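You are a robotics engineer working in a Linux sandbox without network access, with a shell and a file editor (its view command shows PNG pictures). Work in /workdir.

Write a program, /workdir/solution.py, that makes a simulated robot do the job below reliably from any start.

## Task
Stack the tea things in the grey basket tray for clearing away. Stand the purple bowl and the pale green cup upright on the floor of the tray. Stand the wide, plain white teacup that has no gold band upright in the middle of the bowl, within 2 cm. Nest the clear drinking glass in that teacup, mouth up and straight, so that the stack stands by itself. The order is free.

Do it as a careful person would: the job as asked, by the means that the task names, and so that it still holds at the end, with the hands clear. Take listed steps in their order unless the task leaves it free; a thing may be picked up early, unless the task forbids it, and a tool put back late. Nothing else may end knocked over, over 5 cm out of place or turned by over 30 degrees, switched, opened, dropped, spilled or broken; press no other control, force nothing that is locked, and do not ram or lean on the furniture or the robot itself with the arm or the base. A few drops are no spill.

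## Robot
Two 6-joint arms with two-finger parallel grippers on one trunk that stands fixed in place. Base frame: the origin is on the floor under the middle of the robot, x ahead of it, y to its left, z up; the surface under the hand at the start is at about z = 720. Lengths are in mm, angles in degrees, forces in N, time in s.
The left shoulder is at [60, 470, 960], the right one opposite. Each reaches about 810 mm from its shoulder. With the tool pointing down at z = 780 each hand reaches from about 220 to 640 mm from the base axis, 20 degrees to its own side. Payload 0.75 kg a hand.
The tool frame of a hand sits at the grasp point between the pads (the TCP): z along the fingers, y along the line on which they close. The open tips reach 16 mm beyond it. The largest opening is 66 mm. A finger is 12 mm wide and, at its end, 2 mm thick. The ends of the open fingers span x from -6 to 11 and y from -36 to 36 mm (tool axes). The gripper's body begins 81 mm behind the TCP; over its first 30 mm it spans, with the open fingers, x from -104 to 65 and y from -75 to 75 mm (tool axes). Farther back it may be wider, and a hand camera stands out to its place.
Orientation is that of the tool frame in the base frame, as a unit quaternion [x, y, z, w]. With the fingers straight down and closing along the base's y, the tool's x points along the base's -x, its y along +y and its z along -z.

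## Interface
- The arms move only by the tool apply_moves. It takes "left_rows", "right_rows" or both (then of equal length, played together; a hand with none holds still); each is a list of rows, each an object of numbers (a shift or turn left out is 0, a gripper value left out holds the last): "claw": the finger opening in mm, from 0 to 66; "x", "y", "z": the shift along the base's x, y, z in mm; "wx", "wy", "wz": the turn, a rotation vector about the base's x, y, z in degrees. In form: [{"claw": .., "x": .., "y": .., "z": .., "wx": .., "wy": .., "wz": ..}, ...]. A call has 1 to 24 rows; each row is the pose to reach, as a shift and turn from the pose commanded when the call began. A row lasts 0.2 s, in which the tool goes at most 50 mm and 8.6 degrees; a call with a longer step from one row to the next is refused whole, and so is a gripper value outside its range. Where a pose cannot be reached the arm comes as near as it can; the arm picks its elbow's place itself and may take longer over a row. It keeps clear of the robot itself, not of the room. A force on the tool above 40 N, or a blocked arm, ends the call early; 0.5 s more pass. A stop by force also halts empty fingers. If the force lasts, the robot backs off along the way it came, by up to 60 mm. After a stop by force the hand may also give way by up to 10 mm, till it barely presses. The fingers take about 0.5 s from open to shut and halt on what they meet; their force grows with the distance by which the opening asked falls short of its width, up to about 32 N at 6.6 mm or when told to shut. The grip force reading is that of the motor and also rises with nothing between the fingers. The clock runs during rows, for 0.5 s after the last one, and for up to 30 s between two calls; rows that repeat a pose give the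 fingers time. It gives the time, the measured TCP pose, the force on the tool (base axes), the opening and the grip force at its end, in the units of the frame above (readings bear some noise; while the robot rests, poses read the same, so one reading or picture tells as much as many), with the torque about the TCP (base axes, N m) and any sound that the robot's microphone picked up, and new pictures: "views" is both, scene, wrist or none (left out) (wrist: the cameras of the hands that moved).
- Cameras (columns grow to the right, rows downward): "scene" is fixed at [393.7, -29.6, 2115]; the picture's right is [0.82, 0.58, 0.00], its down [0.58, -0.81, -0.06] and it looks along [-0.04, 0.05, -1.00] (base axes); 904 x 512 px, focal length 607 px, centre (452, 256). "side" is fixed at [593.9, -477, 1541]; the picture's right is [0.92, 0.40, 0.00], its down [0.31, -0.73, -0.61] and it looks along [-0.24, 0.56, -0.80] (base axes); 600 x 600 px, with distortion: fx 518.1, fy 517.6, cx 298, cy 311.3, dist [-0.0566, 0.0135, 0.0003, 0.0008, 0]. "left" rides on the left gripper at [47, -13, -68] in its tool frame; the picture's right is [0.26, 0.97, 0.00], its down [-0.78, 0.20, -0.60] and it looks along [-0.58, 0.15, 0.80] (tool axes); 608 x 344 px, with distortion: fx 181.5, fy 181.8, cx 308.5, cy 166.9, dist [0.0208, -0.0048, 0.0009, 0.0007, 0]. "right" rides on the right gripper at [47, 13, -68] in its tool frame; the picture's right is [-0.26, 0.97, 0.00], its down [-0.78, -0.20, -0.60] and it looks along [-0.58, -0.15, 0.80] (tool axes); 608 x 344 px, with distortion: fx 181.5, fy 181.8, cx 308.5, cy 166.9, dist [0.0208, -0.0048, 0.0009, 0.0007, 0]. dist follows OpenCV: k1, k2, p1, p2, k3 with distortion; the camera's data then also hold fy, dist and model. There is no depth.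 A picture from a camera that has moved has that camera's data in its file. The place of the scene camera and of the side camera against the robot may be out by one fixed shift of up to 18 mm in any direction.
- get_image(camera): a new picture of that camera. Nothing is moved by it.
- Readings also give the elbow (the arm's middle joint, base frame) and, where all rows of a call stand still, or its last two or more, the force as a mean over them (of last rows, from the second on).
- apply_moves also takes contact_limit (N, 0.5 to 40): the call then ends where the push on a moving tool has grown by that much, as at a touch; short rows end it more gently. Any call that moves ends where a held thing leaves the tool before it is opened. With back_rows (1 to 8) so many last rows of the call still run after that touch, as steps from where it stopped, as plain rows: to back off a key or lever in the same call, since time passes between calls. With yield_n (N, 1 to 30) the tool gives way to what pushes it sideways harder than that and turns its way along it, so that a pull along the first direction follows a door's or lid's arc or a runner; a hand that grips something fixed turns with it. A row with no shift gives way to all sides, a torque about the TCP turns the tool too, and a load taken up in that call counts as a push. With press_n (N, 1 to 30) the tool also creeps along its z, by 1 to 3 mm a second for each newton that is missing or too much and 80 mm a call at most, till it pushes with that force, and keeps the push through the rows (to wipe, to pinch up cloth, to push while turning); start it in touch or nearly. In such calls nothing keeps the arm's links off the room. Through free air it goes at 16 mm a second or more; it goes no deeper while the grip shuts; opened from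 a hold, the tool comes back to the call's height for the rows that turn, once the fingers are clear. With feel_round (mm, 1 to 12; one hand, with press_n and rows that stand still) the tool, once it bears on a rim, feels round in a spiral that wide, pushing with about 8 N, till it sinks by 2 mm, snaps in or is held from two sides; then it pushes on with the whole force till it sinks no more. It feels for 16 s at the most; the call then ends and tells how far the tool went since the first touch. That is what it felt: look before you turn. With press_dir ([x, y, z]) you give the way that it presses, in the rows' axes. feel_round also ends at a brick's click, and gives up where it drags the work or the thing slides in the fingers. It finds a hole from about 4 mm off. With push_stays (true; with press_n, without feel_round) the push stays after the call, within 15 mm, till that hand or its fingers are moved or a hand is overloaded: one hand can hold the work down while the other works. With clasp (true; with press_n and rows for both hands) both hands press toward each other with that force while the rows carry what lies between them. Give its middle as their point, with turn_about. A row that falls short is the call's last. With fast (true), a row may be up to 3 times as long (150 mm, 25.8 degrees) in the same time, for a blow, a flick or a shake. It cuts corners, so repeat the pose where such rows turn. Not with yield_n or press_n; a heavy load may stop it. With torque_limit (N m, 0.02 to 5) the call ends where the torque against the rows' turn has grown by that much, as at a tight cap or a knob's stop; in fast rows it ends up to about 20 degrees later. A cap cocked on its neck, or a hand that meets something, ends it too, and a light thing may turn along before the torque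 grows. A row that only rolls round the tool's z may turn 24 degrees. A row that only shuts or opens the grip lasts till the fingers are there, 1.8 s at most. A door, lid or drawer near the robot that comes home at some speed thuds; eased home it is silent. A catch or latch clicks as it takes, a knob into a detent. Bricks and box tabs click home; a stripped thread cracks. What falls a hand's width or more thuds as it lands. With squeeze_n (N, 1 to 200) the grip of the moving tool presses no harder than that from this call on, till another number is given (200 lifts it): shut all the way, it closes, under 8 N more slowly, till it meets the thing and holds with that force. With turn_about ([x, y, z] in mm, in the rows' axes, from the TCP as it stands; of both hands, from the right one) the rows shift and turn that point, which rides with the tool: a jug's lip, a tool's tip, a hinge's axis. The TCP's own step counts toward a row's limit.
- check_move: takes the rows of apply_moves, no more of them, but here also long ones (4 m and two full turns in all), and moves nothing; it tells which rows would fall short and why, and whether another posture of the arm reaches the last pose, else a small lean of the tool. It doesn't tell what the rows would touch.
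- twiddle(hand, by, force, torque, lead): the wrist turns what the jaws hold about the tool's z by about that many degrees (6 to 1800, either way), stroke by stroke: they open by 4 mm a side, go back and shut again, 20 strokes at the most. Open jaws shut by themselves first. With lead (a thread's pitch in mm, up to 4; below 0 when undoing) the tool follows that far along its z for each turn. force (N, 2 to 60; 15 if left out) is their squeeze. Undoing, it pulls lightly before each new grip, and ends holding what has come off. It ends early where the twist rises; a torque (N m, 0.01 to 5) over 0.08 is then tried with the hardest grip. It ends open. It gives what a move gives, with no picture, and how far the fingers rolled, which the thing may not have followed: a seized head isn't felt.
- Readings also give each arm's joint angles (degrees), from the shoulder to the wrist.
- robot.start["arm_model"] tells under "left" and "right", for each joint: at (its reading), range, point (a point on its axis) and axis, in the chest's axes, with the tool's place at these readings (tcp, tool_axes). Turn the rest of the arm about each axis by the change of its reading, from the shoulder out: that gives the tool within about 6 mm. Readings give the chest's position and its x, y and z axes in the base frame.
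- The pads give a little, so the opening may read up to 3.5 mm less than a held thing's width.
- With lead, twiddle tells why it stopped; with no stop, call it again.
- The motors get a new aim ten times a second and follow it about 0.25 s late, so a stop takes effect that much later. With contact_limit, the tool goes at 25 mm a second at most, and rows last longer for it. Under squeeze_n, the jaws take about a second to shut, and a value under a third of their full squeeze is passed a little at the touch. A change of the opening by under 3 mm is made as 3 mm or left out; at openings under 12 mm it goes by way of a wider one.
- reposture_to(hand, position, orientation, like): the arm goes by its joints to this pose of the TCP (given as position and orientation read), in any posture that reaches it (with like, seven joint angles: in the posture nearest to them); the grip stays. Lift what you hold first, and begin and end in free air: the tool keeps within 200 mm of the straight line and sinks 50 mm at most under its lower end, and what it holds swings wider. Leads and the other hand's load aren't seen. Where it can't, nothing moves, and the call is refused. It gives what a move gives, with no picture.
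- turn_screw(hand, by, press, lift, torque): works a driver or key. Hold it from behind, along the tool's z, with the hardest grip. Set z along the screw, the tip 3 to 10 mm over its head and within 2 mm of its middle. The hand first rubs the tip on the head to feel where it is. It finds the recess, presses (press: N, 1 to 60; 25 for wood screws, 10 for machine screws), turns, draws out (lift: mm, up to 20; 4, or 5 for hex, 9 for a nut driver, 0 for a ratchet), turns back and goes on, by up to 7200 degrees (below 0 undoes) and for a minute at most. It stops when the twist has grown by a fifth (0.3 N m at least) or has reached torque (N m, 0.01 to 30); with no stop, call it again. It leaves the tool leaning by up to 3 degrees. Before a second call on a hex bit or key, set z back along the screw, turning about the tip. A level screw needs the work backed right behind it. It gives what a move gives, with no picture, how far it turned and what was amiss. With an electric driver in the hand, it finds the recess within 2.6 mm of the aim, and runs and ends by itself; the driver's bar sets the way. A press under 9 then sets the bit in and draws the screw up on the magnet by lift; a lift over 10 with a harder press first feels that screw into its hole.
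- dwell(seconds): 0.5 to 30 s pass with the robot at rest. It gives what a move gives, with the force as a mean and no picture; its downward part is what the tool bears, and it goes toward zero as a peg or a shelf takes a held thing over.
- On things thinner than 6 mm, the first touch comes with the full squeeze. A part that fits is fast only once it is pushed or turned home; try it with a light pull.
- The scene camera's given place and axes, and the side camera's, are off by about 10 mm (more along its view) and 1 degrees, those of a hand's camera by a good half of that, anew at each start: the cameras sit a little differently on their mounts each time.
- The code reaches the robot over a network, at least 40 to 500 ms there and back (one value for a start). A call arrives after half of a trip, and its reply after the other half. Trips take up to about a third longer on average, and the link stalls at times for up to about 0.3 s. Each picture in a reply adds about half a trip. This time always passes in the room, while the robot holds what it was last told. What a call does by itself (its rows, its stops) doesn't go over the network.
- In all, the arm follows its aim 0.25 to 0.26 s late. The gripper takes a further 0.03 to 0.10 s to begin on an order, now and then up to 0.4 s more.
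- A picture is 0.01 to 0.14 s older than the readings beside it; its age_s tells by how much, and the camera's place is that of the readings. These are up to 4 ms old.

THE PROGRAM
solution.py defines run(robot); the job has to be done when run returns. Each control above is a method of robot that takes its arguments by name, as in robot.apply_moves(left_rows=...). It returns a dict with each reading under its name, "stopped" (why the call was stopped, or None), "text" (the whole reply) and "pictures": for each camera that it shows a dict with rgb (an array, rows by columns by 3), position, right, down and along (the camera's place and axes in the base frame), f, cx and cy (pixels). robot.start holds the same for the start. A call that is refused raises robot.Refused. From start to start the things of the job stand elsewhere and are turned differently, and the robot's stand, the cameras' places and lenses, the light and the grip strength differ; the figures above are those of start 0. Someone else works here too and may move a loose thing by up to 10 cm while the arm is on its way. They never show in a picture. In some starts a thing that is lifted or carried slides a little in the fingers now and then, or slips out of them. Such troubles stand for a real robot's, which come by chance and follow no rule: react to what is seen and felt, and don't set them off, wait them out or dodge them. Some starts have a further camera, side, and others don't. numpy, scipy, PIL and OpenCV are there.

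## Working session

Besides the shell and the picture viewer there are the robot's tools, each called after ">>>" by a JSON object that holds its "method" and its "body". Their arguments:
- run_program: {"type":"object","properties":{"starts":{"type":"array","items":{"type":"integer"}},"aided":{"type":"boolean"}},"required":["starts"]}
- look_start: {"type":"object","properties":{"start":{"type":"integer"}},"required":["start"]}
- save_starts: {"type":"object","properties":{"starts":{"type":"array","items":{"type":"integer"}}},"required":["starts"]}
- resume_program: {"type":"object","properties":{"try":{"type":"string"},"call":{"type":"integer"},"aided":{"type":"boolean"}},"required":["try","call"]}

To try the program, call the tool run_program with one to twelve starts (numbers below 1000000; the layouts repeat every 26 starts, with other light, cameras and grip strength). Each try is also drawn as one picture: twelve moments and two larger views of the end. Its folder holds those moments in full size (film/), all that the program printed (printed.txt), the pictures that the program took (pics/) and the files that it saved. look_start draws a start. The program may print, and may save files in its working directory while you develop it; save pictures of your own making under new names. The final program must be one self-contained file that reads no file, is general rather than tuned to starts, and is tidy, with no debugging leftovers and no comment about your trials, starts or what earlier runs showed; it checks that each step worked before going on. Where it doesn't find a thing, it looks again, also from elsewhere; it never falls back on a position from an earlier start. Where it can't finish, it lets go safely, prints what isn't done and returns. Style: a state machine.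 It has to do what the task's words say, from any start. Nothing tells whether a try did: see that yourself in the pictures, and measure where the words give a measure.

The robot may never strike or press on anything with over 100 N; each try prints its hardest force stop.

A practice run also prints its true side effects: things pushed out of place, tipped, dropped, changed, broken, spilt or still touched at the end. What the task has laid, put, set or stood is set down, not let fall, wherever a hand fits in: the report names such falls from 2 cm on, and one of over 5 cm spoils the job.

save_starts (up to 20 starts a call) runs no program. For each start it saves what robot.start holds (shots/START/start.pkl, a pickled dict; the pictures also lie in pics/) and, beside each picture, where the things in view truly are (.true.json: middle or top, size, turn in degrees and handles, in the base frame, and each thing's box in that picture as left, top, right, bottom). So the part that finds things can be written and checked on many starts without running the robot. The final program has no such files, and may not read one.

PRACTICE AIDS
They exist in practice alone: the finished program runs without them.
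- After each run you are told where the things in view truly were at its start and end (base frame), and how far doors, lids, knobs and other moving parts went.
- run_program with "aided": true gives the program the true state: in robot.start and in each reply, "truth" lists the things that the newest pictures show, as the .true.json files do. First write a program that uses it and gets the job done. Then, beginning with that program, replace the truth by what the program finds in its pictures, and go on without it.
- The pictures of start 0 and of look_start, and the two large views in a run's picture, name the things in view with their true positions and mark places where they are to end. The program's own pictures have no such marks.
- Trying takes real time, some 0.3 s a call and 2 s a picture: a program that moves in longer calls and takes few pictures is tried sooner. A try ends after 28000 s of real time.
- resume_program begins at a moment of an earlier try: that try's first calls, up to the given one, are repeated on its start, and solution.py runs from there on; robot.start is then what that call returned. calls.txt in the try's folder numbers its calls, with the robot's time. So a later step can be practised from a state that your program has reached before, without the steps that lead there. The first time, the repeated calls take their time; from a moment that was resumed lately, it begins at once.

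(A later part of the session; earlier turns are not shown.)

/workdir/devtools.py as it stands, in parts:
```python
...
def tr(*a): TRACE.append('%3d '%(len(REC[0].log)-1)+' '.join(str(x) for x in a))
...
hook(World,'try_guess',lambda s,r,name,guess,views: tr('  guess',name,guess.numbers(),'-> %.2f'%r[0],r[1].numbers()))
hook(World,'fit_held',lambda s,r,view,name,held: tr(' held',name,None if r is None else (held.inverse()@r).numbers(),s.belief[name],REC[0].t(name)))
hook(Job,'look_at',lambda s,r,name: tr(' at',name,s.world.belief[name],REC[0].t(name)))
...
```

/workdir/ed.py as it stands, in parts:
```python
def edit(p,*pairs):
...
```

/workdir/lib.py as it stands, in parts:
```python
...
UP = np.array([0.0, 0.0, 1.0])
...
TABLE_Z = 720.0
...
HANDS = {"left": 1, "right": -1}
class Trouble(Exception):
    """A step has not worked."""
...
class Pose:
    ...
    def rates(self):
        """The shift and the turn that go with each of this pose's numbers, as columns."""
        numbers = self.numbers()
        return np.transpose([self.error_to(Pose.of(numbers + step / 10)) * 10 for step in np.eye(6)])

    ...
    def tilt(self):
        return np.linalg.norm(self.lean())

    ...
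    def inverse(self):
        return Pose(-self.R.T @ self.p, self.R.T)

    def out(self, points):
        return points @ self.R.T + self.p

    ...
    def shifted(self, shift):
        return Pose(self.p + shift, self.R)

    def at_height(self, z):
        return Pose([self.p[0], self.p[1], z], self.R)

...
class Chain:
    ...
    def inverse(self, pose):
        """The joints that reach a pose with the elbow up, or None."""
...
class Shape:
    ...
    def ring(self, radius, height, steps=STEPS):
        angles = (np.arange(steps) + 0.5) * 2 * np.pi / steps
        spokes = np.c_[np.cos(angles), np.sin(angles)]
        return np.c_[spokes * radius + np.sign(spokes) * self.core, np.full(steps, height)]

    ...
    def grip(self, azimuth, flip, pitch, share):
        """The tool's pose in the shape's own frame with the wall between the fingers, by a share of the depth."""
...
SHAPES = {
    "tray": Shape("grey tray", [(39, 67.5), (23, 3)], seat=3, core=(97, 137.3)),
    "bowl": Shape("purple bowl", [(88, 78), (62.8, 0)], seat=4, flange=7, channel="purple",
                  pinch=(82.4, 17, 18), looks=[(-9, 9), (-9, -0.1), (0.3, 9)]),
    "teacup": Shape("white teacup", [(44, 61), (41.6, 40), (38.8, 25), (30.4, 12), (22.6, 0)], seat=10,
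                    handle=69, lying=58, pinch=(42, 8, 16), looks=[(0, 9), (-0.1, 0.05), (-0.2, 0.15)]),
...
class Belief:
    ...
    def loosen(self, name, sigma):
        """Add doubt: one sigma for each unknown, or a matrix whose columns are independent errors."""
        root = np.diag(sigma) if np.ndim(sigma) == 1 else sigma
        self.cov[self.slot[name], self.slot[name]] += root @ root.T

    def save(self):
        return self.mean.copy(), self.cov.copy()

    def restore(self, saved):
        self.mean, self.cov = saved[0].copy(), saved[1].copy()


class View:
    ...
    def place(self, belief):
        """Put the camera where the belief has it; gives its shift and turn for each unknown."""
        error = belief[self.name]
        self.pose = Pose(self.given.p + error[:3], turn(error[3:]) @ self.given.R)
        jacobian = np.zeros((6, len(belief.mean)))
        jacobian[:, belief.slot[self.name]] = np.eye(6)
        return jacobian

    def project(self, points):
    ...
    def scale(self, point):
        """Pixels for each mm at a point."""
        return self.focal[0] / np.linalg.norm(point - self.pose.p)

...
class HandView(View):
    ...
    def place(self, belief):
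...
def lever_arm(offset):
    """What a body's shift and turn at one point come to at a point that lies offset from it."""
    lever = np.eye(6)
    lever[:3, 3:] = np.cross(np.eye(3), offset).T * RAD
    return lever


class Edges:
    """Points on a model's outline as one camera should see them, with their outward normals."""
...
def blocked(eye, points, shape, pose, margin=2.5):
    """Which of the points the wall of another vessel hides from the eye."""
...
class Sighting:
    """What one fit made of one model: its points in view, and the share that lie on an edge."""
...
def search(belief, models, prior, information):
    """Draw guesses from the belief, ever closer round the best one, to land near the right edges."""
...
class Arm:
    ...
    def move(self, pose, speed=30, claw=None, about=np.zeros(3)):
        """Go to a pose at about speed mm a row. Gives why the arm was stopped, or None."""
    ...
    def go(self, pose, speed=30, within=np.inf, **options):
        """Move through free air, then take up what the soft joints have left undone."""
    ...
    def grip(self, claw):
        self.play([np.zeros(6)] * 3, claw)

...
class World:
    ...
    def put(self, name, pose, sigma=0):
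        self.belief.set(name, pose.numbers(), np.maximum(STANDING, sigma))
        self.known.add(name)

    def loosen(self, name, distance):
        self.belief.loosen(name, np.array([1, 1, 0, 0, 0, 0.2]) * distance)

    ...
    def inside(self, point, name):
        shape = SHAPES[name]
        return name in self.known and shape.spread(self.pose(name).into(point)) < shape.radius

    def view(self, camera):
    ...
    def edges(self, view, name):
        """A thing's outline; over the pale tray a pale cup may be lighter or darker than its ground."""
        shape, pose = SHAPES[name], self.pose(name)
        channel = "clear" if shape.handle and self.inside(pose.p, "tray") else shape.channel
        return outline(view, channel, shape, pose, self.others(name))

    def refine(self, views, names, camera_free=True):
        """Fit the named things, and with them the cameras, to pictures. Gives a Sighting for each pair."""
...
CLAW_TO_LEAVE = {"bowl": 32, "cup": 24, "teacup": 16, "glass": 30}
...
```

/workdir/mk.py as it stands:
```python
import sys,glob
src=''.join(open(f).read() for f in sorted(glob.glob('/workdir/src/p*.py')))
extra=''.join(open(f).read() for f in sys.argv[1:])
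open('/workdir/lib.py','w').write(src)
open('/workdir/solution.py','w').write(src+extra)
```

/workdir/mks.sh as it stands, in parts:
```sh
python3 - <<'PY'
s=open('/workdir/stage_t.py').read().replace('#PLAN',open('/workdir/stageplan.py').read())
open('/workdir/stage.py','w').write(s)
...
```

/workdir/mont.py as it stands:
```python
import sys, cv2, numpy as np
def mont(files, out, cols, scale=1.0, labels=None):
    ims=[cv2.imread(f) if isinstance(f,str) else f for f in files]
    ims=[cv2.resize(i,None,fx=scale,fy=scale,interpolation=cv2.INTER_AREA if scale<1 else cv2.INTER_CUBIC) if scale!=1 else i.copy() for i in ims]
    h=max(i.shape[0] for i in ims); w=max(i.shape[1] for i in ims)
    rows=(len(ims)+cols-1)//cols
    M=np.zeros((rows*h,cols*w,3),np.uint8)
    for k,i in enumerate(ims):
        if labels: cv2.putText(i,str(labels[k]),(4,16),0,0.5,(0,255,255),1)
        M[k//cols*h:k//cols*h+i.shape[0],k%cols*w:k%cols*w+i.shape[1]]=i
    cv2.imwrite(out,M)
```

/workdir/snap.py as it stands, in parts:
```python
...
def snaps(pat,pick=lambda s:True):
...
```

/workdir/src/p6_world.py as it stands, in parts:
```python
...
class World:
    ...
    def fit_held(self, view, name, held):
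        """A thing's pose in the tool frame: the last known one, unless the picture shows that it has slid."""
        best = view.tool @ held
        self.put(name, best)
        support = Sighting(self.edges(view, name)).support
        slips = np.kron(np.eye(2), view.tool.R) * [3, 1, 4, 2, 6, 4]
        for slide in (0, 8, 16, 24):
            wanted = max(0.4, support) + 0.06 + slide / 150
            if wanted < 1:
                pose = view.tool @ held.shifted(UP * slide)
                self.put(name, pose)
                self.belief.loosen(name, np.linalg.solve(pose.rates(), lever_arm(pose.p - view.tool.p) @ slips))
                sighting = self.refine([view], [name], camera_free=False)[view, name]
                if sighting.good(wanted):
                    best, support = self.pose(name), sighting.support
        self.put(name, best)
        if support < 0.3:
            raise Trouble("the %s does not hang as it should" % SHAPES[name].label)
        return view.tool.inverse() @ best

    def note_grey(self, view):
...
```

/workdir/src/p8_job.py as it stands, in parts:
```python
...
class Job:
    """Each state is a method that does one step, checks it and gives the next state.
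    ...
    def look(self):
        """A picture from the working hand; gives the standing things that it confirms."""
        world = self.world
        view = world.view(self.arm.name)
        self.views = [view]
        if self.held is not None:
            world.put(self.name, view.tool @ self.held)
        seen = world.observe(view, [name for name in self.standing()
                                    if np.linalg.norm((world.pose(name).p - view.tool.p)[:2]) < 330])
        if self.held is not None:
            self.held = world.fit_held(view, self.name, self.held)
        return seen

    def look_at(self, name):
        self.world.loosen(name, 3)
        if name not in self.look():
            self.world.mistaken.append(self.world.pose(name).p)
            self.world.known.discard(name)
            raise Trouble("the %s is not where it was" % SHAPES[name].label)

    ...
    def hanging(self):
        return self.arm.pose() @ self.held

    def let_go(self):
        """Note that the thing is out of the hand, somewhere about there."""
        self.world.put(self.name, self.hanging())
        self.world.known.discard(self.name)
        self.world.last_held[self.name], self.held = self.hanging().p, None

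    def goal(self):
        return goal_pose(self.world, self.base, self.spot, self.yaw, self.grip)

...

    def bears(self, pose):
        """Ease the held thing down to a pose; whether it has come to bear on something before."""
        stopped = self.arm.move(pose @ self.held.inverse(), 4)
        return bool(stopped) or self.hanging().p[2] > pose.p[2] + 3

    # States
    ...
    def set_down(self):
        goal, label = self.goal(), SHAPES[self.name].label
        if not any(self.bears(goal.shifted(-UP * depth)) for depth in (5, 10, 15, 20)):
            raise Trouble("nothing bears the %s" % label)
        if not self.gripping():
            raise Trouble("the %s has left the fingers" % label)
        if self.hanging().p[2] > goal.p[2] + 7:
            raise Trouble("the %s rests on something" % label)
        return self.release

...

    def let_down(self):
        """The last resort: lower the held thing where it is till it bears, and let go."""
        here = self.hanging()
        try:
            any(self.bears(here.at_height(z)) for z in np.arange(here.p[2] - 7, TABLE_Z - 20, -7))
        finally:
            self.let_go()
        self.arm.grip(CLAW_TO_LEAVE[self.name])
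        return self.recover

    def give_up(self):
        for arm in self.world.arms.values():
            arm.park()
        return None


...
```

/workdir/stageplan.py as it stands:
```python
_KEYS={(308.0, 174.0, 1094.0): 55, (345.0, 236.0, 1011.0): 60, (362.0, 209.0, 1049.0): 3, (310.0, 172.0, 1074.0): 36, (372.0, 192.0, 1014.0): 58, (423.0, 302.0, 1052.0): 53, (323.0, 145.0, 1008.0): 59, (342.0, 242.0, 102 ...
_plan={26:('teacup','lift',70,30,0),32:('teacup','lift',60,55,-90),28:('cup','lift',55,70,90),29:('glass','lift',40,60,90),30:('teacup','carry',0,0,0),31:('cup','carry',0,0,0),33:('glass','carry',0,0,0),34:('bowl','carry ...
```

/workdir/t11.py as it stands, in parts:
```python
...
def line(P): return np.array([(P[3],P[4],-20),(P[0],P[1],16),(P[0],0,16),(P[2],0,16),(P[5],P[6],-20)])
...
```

View /workdir/runs/020_start83/film.png

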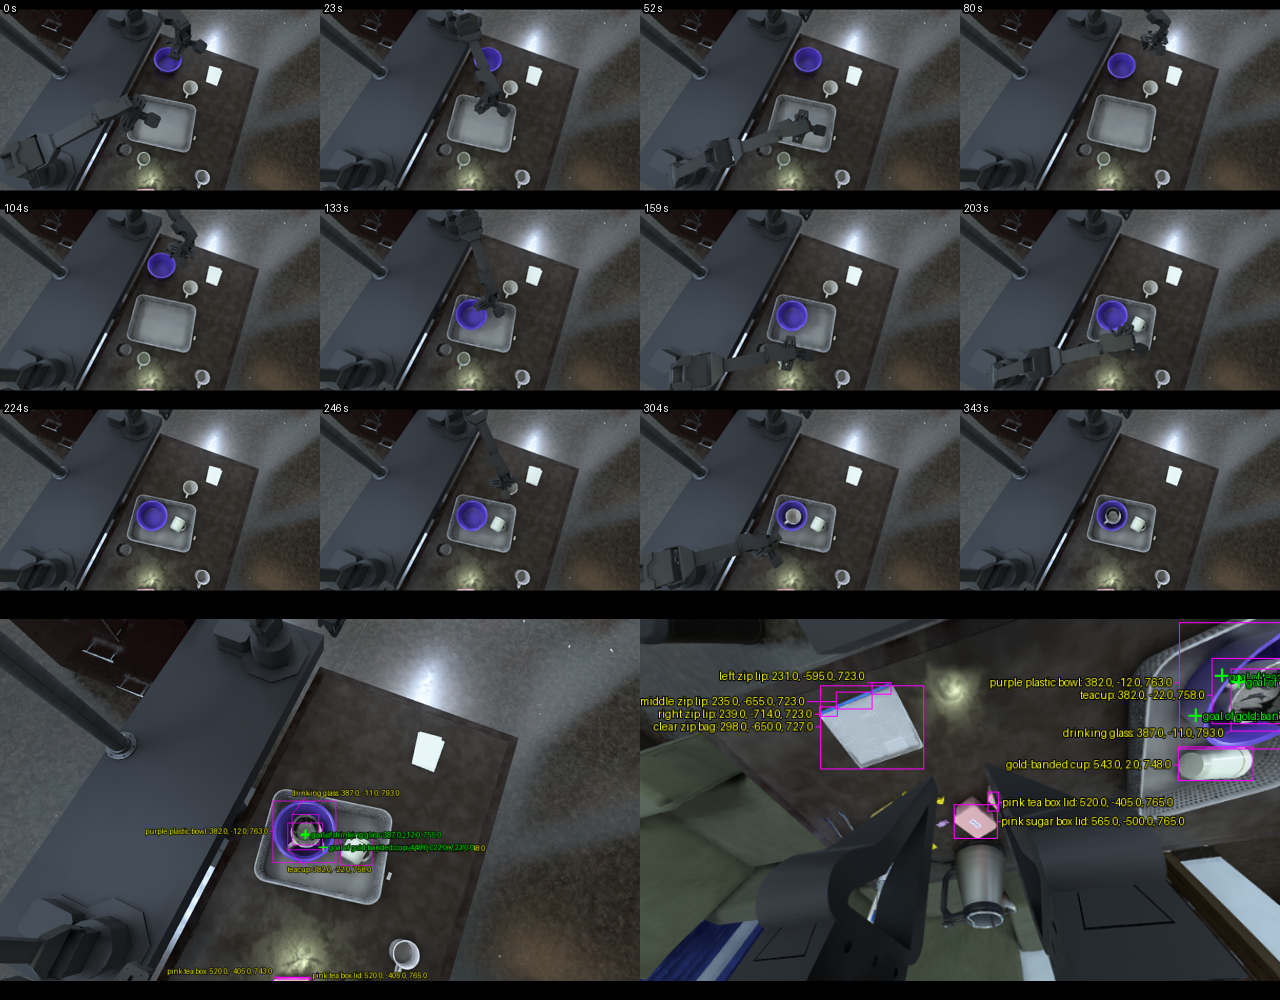

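```bash
cd /workdir && cat ov.py snap.py; python3 ov.py 020_start83 2 1.5 58 59 60 62
```

```text
import sys,pickle,glob,numpy as np,cv2
from mont import mont
d=sorted(glob.glob('/workdir/runs/%s*'%sys.argv[1]))[-1]; L=pickle.load(open(d+'/log.pkl','rb')); O=pickle.load(open(d+'/over.pkl','rb'))
cols=int(sys.argv[2]); sc=float(sys.argv[3]); ims=[]
for a in sys.argv[4:]:
    ks=[int(k) for k in a.split('+')]; i,c,_=O[ks[0]]
    im=((L[i][2]['pictures'][c]['rgb'][...,::-1]/255.)**.7*255).astype(np.uint8); im=cv2.resize(im,None,fx=sc,fy=sc,interpolation=cv2.INTER_CUBIC)
    for k in ks:
        for u,v,h in O[k][2]: cv2.circle(im,(int((u+.5)*sc),int((v+.5)*sc)),1,(0,255,0) if h else (0,0,255),-1)
    ims.append(im)
mont(ims,'/workdir/v/a.png',cols,1,sys.argv[4:])
import pickle,glob,numpy as np,cv2
import lib as S
from lib import *
from mont import mont
np.set_printoptions(precision=1,suppress=True,linewidth=200,formatter={'float':lambda x:'%5.1f'%x})
class R:
    def __init__(s,log): s.log=log; s.start=log[0][2]
    def get_image(s,camera): return s.log[s.i][2]
def snaps(pat,pick=lambda s:True):
    for d in sorted(glob.glob('/workdir/runs/%s*'%pat)):
        log=pickle.load(open(d+'/log.pkl','rb')); r=R(log); w=World(r)
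        for s in pickle.load(open(d+'/snaps.pkl','rb')):
            if not pick(s): continue
            for k,sl in s['slot'].items(): assert w.belief.slot[k]==sl,k
            w.belief.restore((s['mean'],s['cov'])); w.known=set(s['known']); w.grey=dict(s['grey']); w.homes=dict(s.get('homes',{})); r.i=s['i']; w.last_held=dict(s.get('last_held',{}))
            w.reply=[l[2] for l in log[:s['i']+1] if isinstance(l[2],dict) and 'left_joint angles' in l[2]][-1]
            s['run']=d.split('/')[-1]; s['rgb']=log[s['i']][2]['pictures'][s['camera']]['rgb']
            for k in ('held','grip'):
                if s[k] is not None: s[k]=Pose(*s[k])
            yield s,w,w.view(s['camera'])
def truepose(s,k):
    o=s['truth'][k]; return Pose(np.r_[o['centre'][:2],o['foot_top_z'][0]]-{'teacup':12.5,'cup':14.5}.get(k,0)*heading(o['yaw']),turn(UP*o['yaw']))
def draw(s,sets,sc=2,crop=None):
    im=((s['rgb'][...,::-1]/255.)**.7*255).astype(np.uint8); im=cv2.resize(im,None,fx=sc,fy=sc,interpolation=cv2.INTER_CUBIC)
    for px,c in sets:
        for u,v in px: cv2.circle(im,(int((u+.5)*sc),int((v+.5)*sc)),1,c,-1)
    if crop is not None:
        u,v,w,h=crop; im=cv2.getRectSubPix(im,(int(w*sc),int(h*sc)),(float(u*sc),float(v*sc)))
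    return im
```

View /workdir/v/a.png

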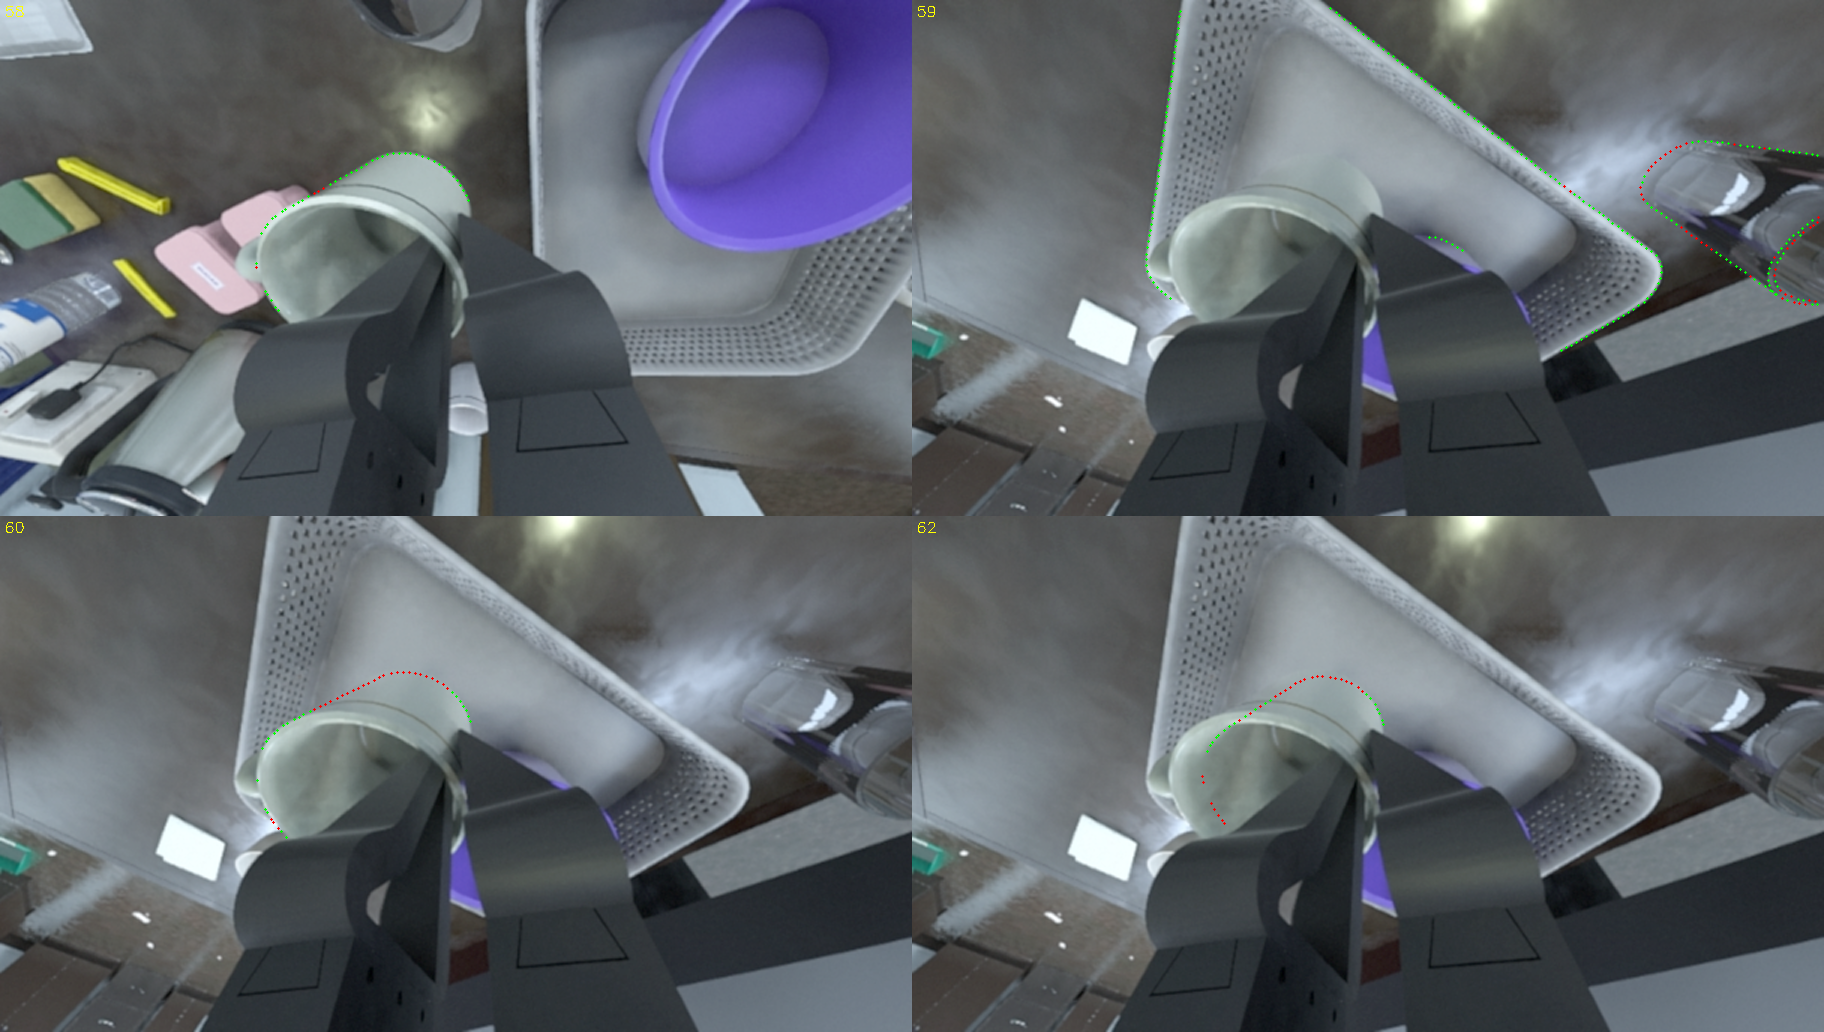

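```bash
cd /workdir && ls runs | cut -c1-3 | uniq -c && cat > h1.py <<'EOF'
import sys
from snap import *
import lib
orig=lib.outline
def variant(walls,reach):
    def outline(view, channel, shape, pose, others):
        if channel!='clear' or shape.clear: return orig(view,channel,shape,pose,others)
        points = pose.out(shape.points)
        depth = np.maximum(view.pose.p[2] - points[:, 2:], 1.0)
        plan = 1000 * (points[:, :2] - view.pose.p[:2]) / depth
        first = cv2.convexHull(plan.astype(np.float32), returnPoints=False)[:, 0]
        second = np.roll(first, -1)
        wanted = np.maximum(first, second) >= (shape.STEPS if 0 in walls else 0)
        rims = [pose.out(shape.ring(shape.radius - wall, shape.height)) for wall in walls]
        starts = np.vstack([points[first[wanted]]] + rims)
        ends = np.vstack([points[second[wanted]]] + [np.roll(rim, -1, 0) for rim in rims])
        def keep(candidates):
            seen = np.ones(len(candidates), bool)
            for other in others:
                seen &= ~blocked(view.pose.p, candidates, *other)
            if shape.handle:
                gaps = cdist(view.project(candidates), view.project(pose.out(shape.handle_points))).min(1)
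                seen &= gaps > 6 * view.scale(pose.p)
            return seen
        return Edges(view, channel, starts, ends, keep, reach)
    return outline
V={'orig':orig,'in4':variant([4],np.inf),'both4r3':variant([0,4],3),'in3':variant([3],np.inf)}
res={k:[] for k in V}; ims=[]
for pat in sys.argv[1:]:
  for s,w,v in snaps(pat,lambda s:s['camera'] in HANDS and s['name']=='cup' and s['state'] in('carry','lower','check')):
    name='cup'
    if s['held'] is not None: w.put(name,v.tool@s['held'])
    if not w.inside(w.pose(name).p,'tray'): continue
    sv=w.belief.save(); line=[]
    for k,f in V.items():
        lib.outline=f; w.belief.restore(sv); v.place(w.belief)
        if s['held'] is not None:
            s0=Sighting(w.edges(v,name)).support
            pose=w.pose(name); slips = np.kron(np.eye(2), v.tool.R) * [3, 1, 4, 2, 6, 4]
            w.belief.loosen(name, np.linalg.solve(pose.rates(), lever_arm(pose.p - v.tool.p) @ slips))
            r=w.refine([v],[name],camera_free=False)[v,name]
        else:
            s0=-1; w.loosen(name,3); r=w.refine([v],[name,'tray'])[v,name]
        line.append('%s %.2f>%.2f tilt %.0f'%(k,s0,r.support,w.pose(name).tilt())); res[k].append((s0,r.support))
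    if res['orig'][-1][1]<0.7: print(s['run'],s['i'],s['state'],' | '.join(line),'true tilt',s['truth']['cup']['tilt'])
for k in V:
    a=np.array(res[k]); h=a[a[:,0]>=0]; c=a[a[:,0]<0]
    print(k,len(h),'before',np.percentile(h[:,0],[0,5,25,50]).round(2).tolist(),'fit',np.percentile(h[:,1],[0,5,25,50]).round(2).tolist(),'check',np.percentile(c[:,1],[0,5,25,50]).round(2).tolist())
EOF
python3 h1.py 020 017 014
```

```text
      1 002
      5 003
      1 004
      1 005
      2 006
      3 007
      1 010
      1 011
      6 012
      6 013
     12 014
     12 015
      6 016
      6 017
      6 018
      8 019
     12 020
      1 rep
020_start79 89 lower orig 0.65>0.68 tilt 0 | in4 0.50>0.70 tilt 1 | both4r3 0.45>0.77 tilt 1 | in3 0.62>0.65 tilt 1 true tilt 2
020_start80 75 carry orig 0.22>0.58 tilt 3 | in4 0.19>0.51 tilt 4 | both4r3 0.22>0.56 tilt 3 | in3 0.20>0.53 tilt 3 true tilt 2
020_start80 77 lower orig 0.31>0.67 tilt 0 | in4 0.30>0.55 tilt 3 | both4r3 0.20>0.51 tilt 2 | in3 0.27>0.56 tilt 2 true tilt 3
020_start83 89 carry orig 0.28>0.44 tilt 2 | in4 0.23>0.51 tilt 4 | both4r3 0.21>0.52 tilt 3 | in3 0.20>0.46 tilt 2 true tilt 2
020_start85 89 carry orig 0.55>0.56 tilt 2 | in4 0.41>0.58 tilt 2 | both4r3 0.38>0.54 tilt 1 | in3 0.54>0.57 tilt 1 true tilt 0
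020_start85 92 lower orig 0.49>0.63 tilt 1 | in4 0.35>0.60 tilt 1 | both4r3 0.32>0.52 tilt 0 | in3 0.48>0.57 tilt 1 true tilt 1
020_start89 76 carry orig 0.29>0.70 tilt 2 | in4 0.33>0.63 tilt 2 | both4r3 0.33>0.66 tilt 1 | in3 0.23>0.66 tilt 1 true tilt 1
017_start59 72 carry orig 0.38>0.69 tilt 1 | in4 0.29>0.67 tilt 2 | both4r3 0.23>0.66 tilt 1 | in3 0.28>0.66 tilt 1 true tilt 1
017_start60 90 lower orig 0.58>0.65 tilt 1 | in4 0.44>0.66 tilt 1 | both4r3 0.35>0.68 tilt 1 | in3 0.41>0.69 tilt 1 true tilt 1
orig 113 before [0.14, 0.21, 0.4, 0.58] fit [0.44, 0.68, 0.85, 0.92] check [0.95, 0.96, 0.97, 0.99]
in4 113 before [0.12, 0.21, 0.32, 0.44] fit [0.51, 0.56, 0.67, 0.74] check [0.63, 0.68, 0.77, 0.8]
both4r3 113 before [0.09, 0.21, 0.32, 0.41] fit [0.5, 0.54, 0.63, 0.69] check [0.63, 0.68, 0.79, 0.84]
in3 113 before [0.13, 0.2, 0.33, 0.46] fit [0.46, 0.52, 0.67, 0.76] check [0.53, 0.57, 0.73, 0.82]
```

```bash
cd /workdir && cat > h2.py <<'EOF'
import re,glob,sys,numpy as np,collections
D=collections.defaultdict(list); B=[]
for pat in sys.argv[1:]:
  for d in sorted(glob.glob('runs/%s*'%pat)):
    st=None; fits=[]
    for l in open(d+'/trace.txt'):
        if '==' in l: st,name=l.split()[2:4]
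        m=re.search(r'fit#\d+ \w+ (\w+) (\d+)/([\d.]+)\s*$',l)
        if m and m.group(1)==name: fits.append((float(m.group(3)),int(m.group(2))))
        elif 'fit#' in l: fits=[]
        if ' held ' in l:
            if fits: D[st,name].append(max(fits)[0])
            fits=[]
        if st=='set_down' and ' v 4 ' in l:
            e=[float(x) for x in re.search(r'err \[(.*?)\]',l).group(1).split()]; F=[float(x) for x in re.search(r' F \[(.*?)\]',l).group(1).split()]
            B.append((e[2],F[2]))
for k in sorted(D): print(k,len(D[k]),np.percentile(D[k],[0,5,25,50]).round(2))
B=np.array(B)
for lo in range(-6,14,2):
    m=(B[:,0]>=lo)&(B[:,0]<lo+2)
    if m.any(): print(lo,m.sum(),np.percentile(B[m,1],[0,50,100]).round(1))
EOF
python3 h2.py 020 017 016 014 015
```

```text
('carry', 'bowl') 48 [1. 1. 1. 1.]
('carry', 'cup') 55 [0.6  0.64 0.76 0.85]
('carry', 'glass') 53 [0.6  0.64 0.72 0.75]
('carry', 'teacup') 51 [0.53 0.84 0.92 0.96]
('lift', 'bowl') 47 [0.96 0.99 1.   1.  ]
('lift', 'cup') 47 [0.77 0.83 0.9  0.91]
('lift', 'glass') 41 [0.58 0.61 0.7  0.72]
('lift', 'teacup') 41 [0.9  0.93 1.   1.  ]
('lower', 'bowl') 118 [0.67 0.98 1.   1.  ]
('lower', 'cup') 130 [0.6  0.74 0.89 0.93]
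('lower', 'glass') 120 [0.61 0.68 0.71 0.76]
('lower', 'teacup') 115 [0.44 0.88 0.96 0.99]
('regroup', 'glass') 2 [0.61 0.61 0.62 0.63]
0 2 [4.1 4.2 4.4]
2 31 [ 4.3  7.4 11.1]
4 124 [ 1.9  8.  13.4]
6 19 [ 7.5  9.4 15.3]
```

```bash
cd /workdir && cat ed.py && cat > /tmp/e.py <<'EOF'
import sys; sys.path.insert(0,'/workdir')
from ed import edit
edit('/workdir/src/p6_world.py',
 ('''        """A thing's pose in the tool frame: the last known one, unless the picture shows that it has slid."""
''','''        """A thing's pose in the tool frame, and whether the picture bears it out.

        It is the last known one, unless the picture shows that the thing has slid.
        """
'''),
 ('''        if support < 0.3:
            raise Trouble("the %s does not hang as it should" % SHAPES[name].label)
        return view.tool.inverse() @ best
''','''        return view.tool.inverse() @ best, support > 0.3
'''))
edit('/workdir/src/p8_job.py',
 ('gives the standing things that it confirms.','gives the things that it confirms.'),
 ('''            self.held = world.fit_held(view, self.name, self.held)
''','''            self.held, confirmed = world.fit_held(view, self.name, self.held)
            if confirmed:
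                seen.add(self.name)
'''),
 ('''    def bears(self, pose):
        """Ease the held thing down to a pose; whether it has come to bear on something before."""
        stopped = self.arm.move(pose @ self.held.inverse(), 4)
        return bool(stopped) or self.hanging().p[2] > pose.p[2] + 3
''','''    def bears(self, pose, lag):
        """Ease the held thing down toward a pose; whether something keeps it more than lag above that."""
        stopped = self.arm.move(pose @ self.held.inverse(), 4)
        return bool(stopped) or self.hanging().p[2] > pose.p[2] + lag
'''),
 ('''        self.look()
        return self.carry

    def carry''','''        return self.carry if self.name in self.look() else self.let_down

    def carry'''),
 ('self.bears(goal.shifted(-UP * depth)) for','self.bears(goal.shifted(-UP * depth), 3) for'),
 (('    def let_down(self):','    def give_up'),'''    def let_down(self):
        """Lower a thing that cannot be carried on, till it bears beyond what friction explains, and let go."""
        here = self.hanging()
        try:
            any(self.bears(here.at_height(z), 9) for z in np.arange(here.p[2] - 5, TABLE_Z - 30, -5))
        finally:
            self.let_go()
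            self.arm.grip(CLAW_TO_LEAVE[self.name])
        return self.recover

'''))
EOF
python3 /tmp/e.py && sed -n '/def let_down/,/^def run/p' src/p8_job.py
sed -i "s/None if r is None else (held.inverse()@r).numbers()/(held.inverse()@r[0]).numbers()/" devtools.py
cat > fault.py <<'EOF'

# ---- practice only: make one check of my own fail once
exec(open('/workdir/stageplan.py').read()) if False else None
#KEYS
_faults={30:('cup','lift'),31:('glass','lift'),33:('bowl','lift'),34:('teacup','lift'),35:('cup','base'),36:('glass','base'),37:('teacup','base3'),38:('glass','check'),27:('cup','check'),28:('teacup','check'),29:('bowl','check')}
_n=[0]
def _case(job): return _faults.get(_KEYS.get(tuple(np.round(job.robot.start['left_position'],0))))
_look=Job.look
def look(s):
    r=_look(s); c=_case(s)
    if c and c[0]==s.name:
        if c[1]=='lift' and STATE[0]=='lift' and _n[0]<1: _n[0]+=1; r.discard(s.name); tr('!! FAULT',c)
        if c[1][:4]=='base' and STATE[0]=='carry' and s.base in r and np.linalg.norm((s.hanging().p-s.goal().p)[:2])<20 and _n[0]<(3 if c[1]=='base3' else 1): _n[0]+=1; r.discard(s.base); tr('!! FAULT',c)
        if c[1]=='check' and STATE[0]=='check' and _n[0]<1: _n[0]+=1; r.discard(s.name); tr('!! FAULT',c)
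    return r
Job.look=look
EOF
python3 - <<'EOF'
s=open('/workdir/fault.py').read().replace("exec(open('/workdir/stageplan.py').read()) if False else None\n",'').replace('#KEYS',open('/workdir/stageplan.py').read().split('\n')[0])
open('/workdir/fault.py','w').write(s)
EOF
python3 mk.py devtools.py fault.py && python3 -c "import solution"
```

```text
def edit(p,*pairs):
    s=open(p).read()
    for a,b in pairs:
        if isinstance(a,tuple):
            i=s.index(a[0]); j=s.index(a[1],i) if a[1] else len(s); s=s[:i]+b+s[j:]
        else:
            assert s.count(a)==1,(p,a,s.count(a)); s=s.replace(a,b)
    open(p,'w').write(s)
    def let_down(self):
        """Lower a thing that cannot be carried on, till it bears beyond what friction explains, and let go."""
        here = self.hanging()
        try:
            any(self.bears(here.at_height(z), 9) for z in np.arange(here.p[2] - 5, TABLE_Z - 30, -5))
        finally:
            self.let_go()
            self.arm.grip(CLAW_TO_LEAVE[self.name])
        return self.recover

    def give_up(self):
        for arm in self.world.arms.values():
            arm.park()
        return None


def run(robot):
```

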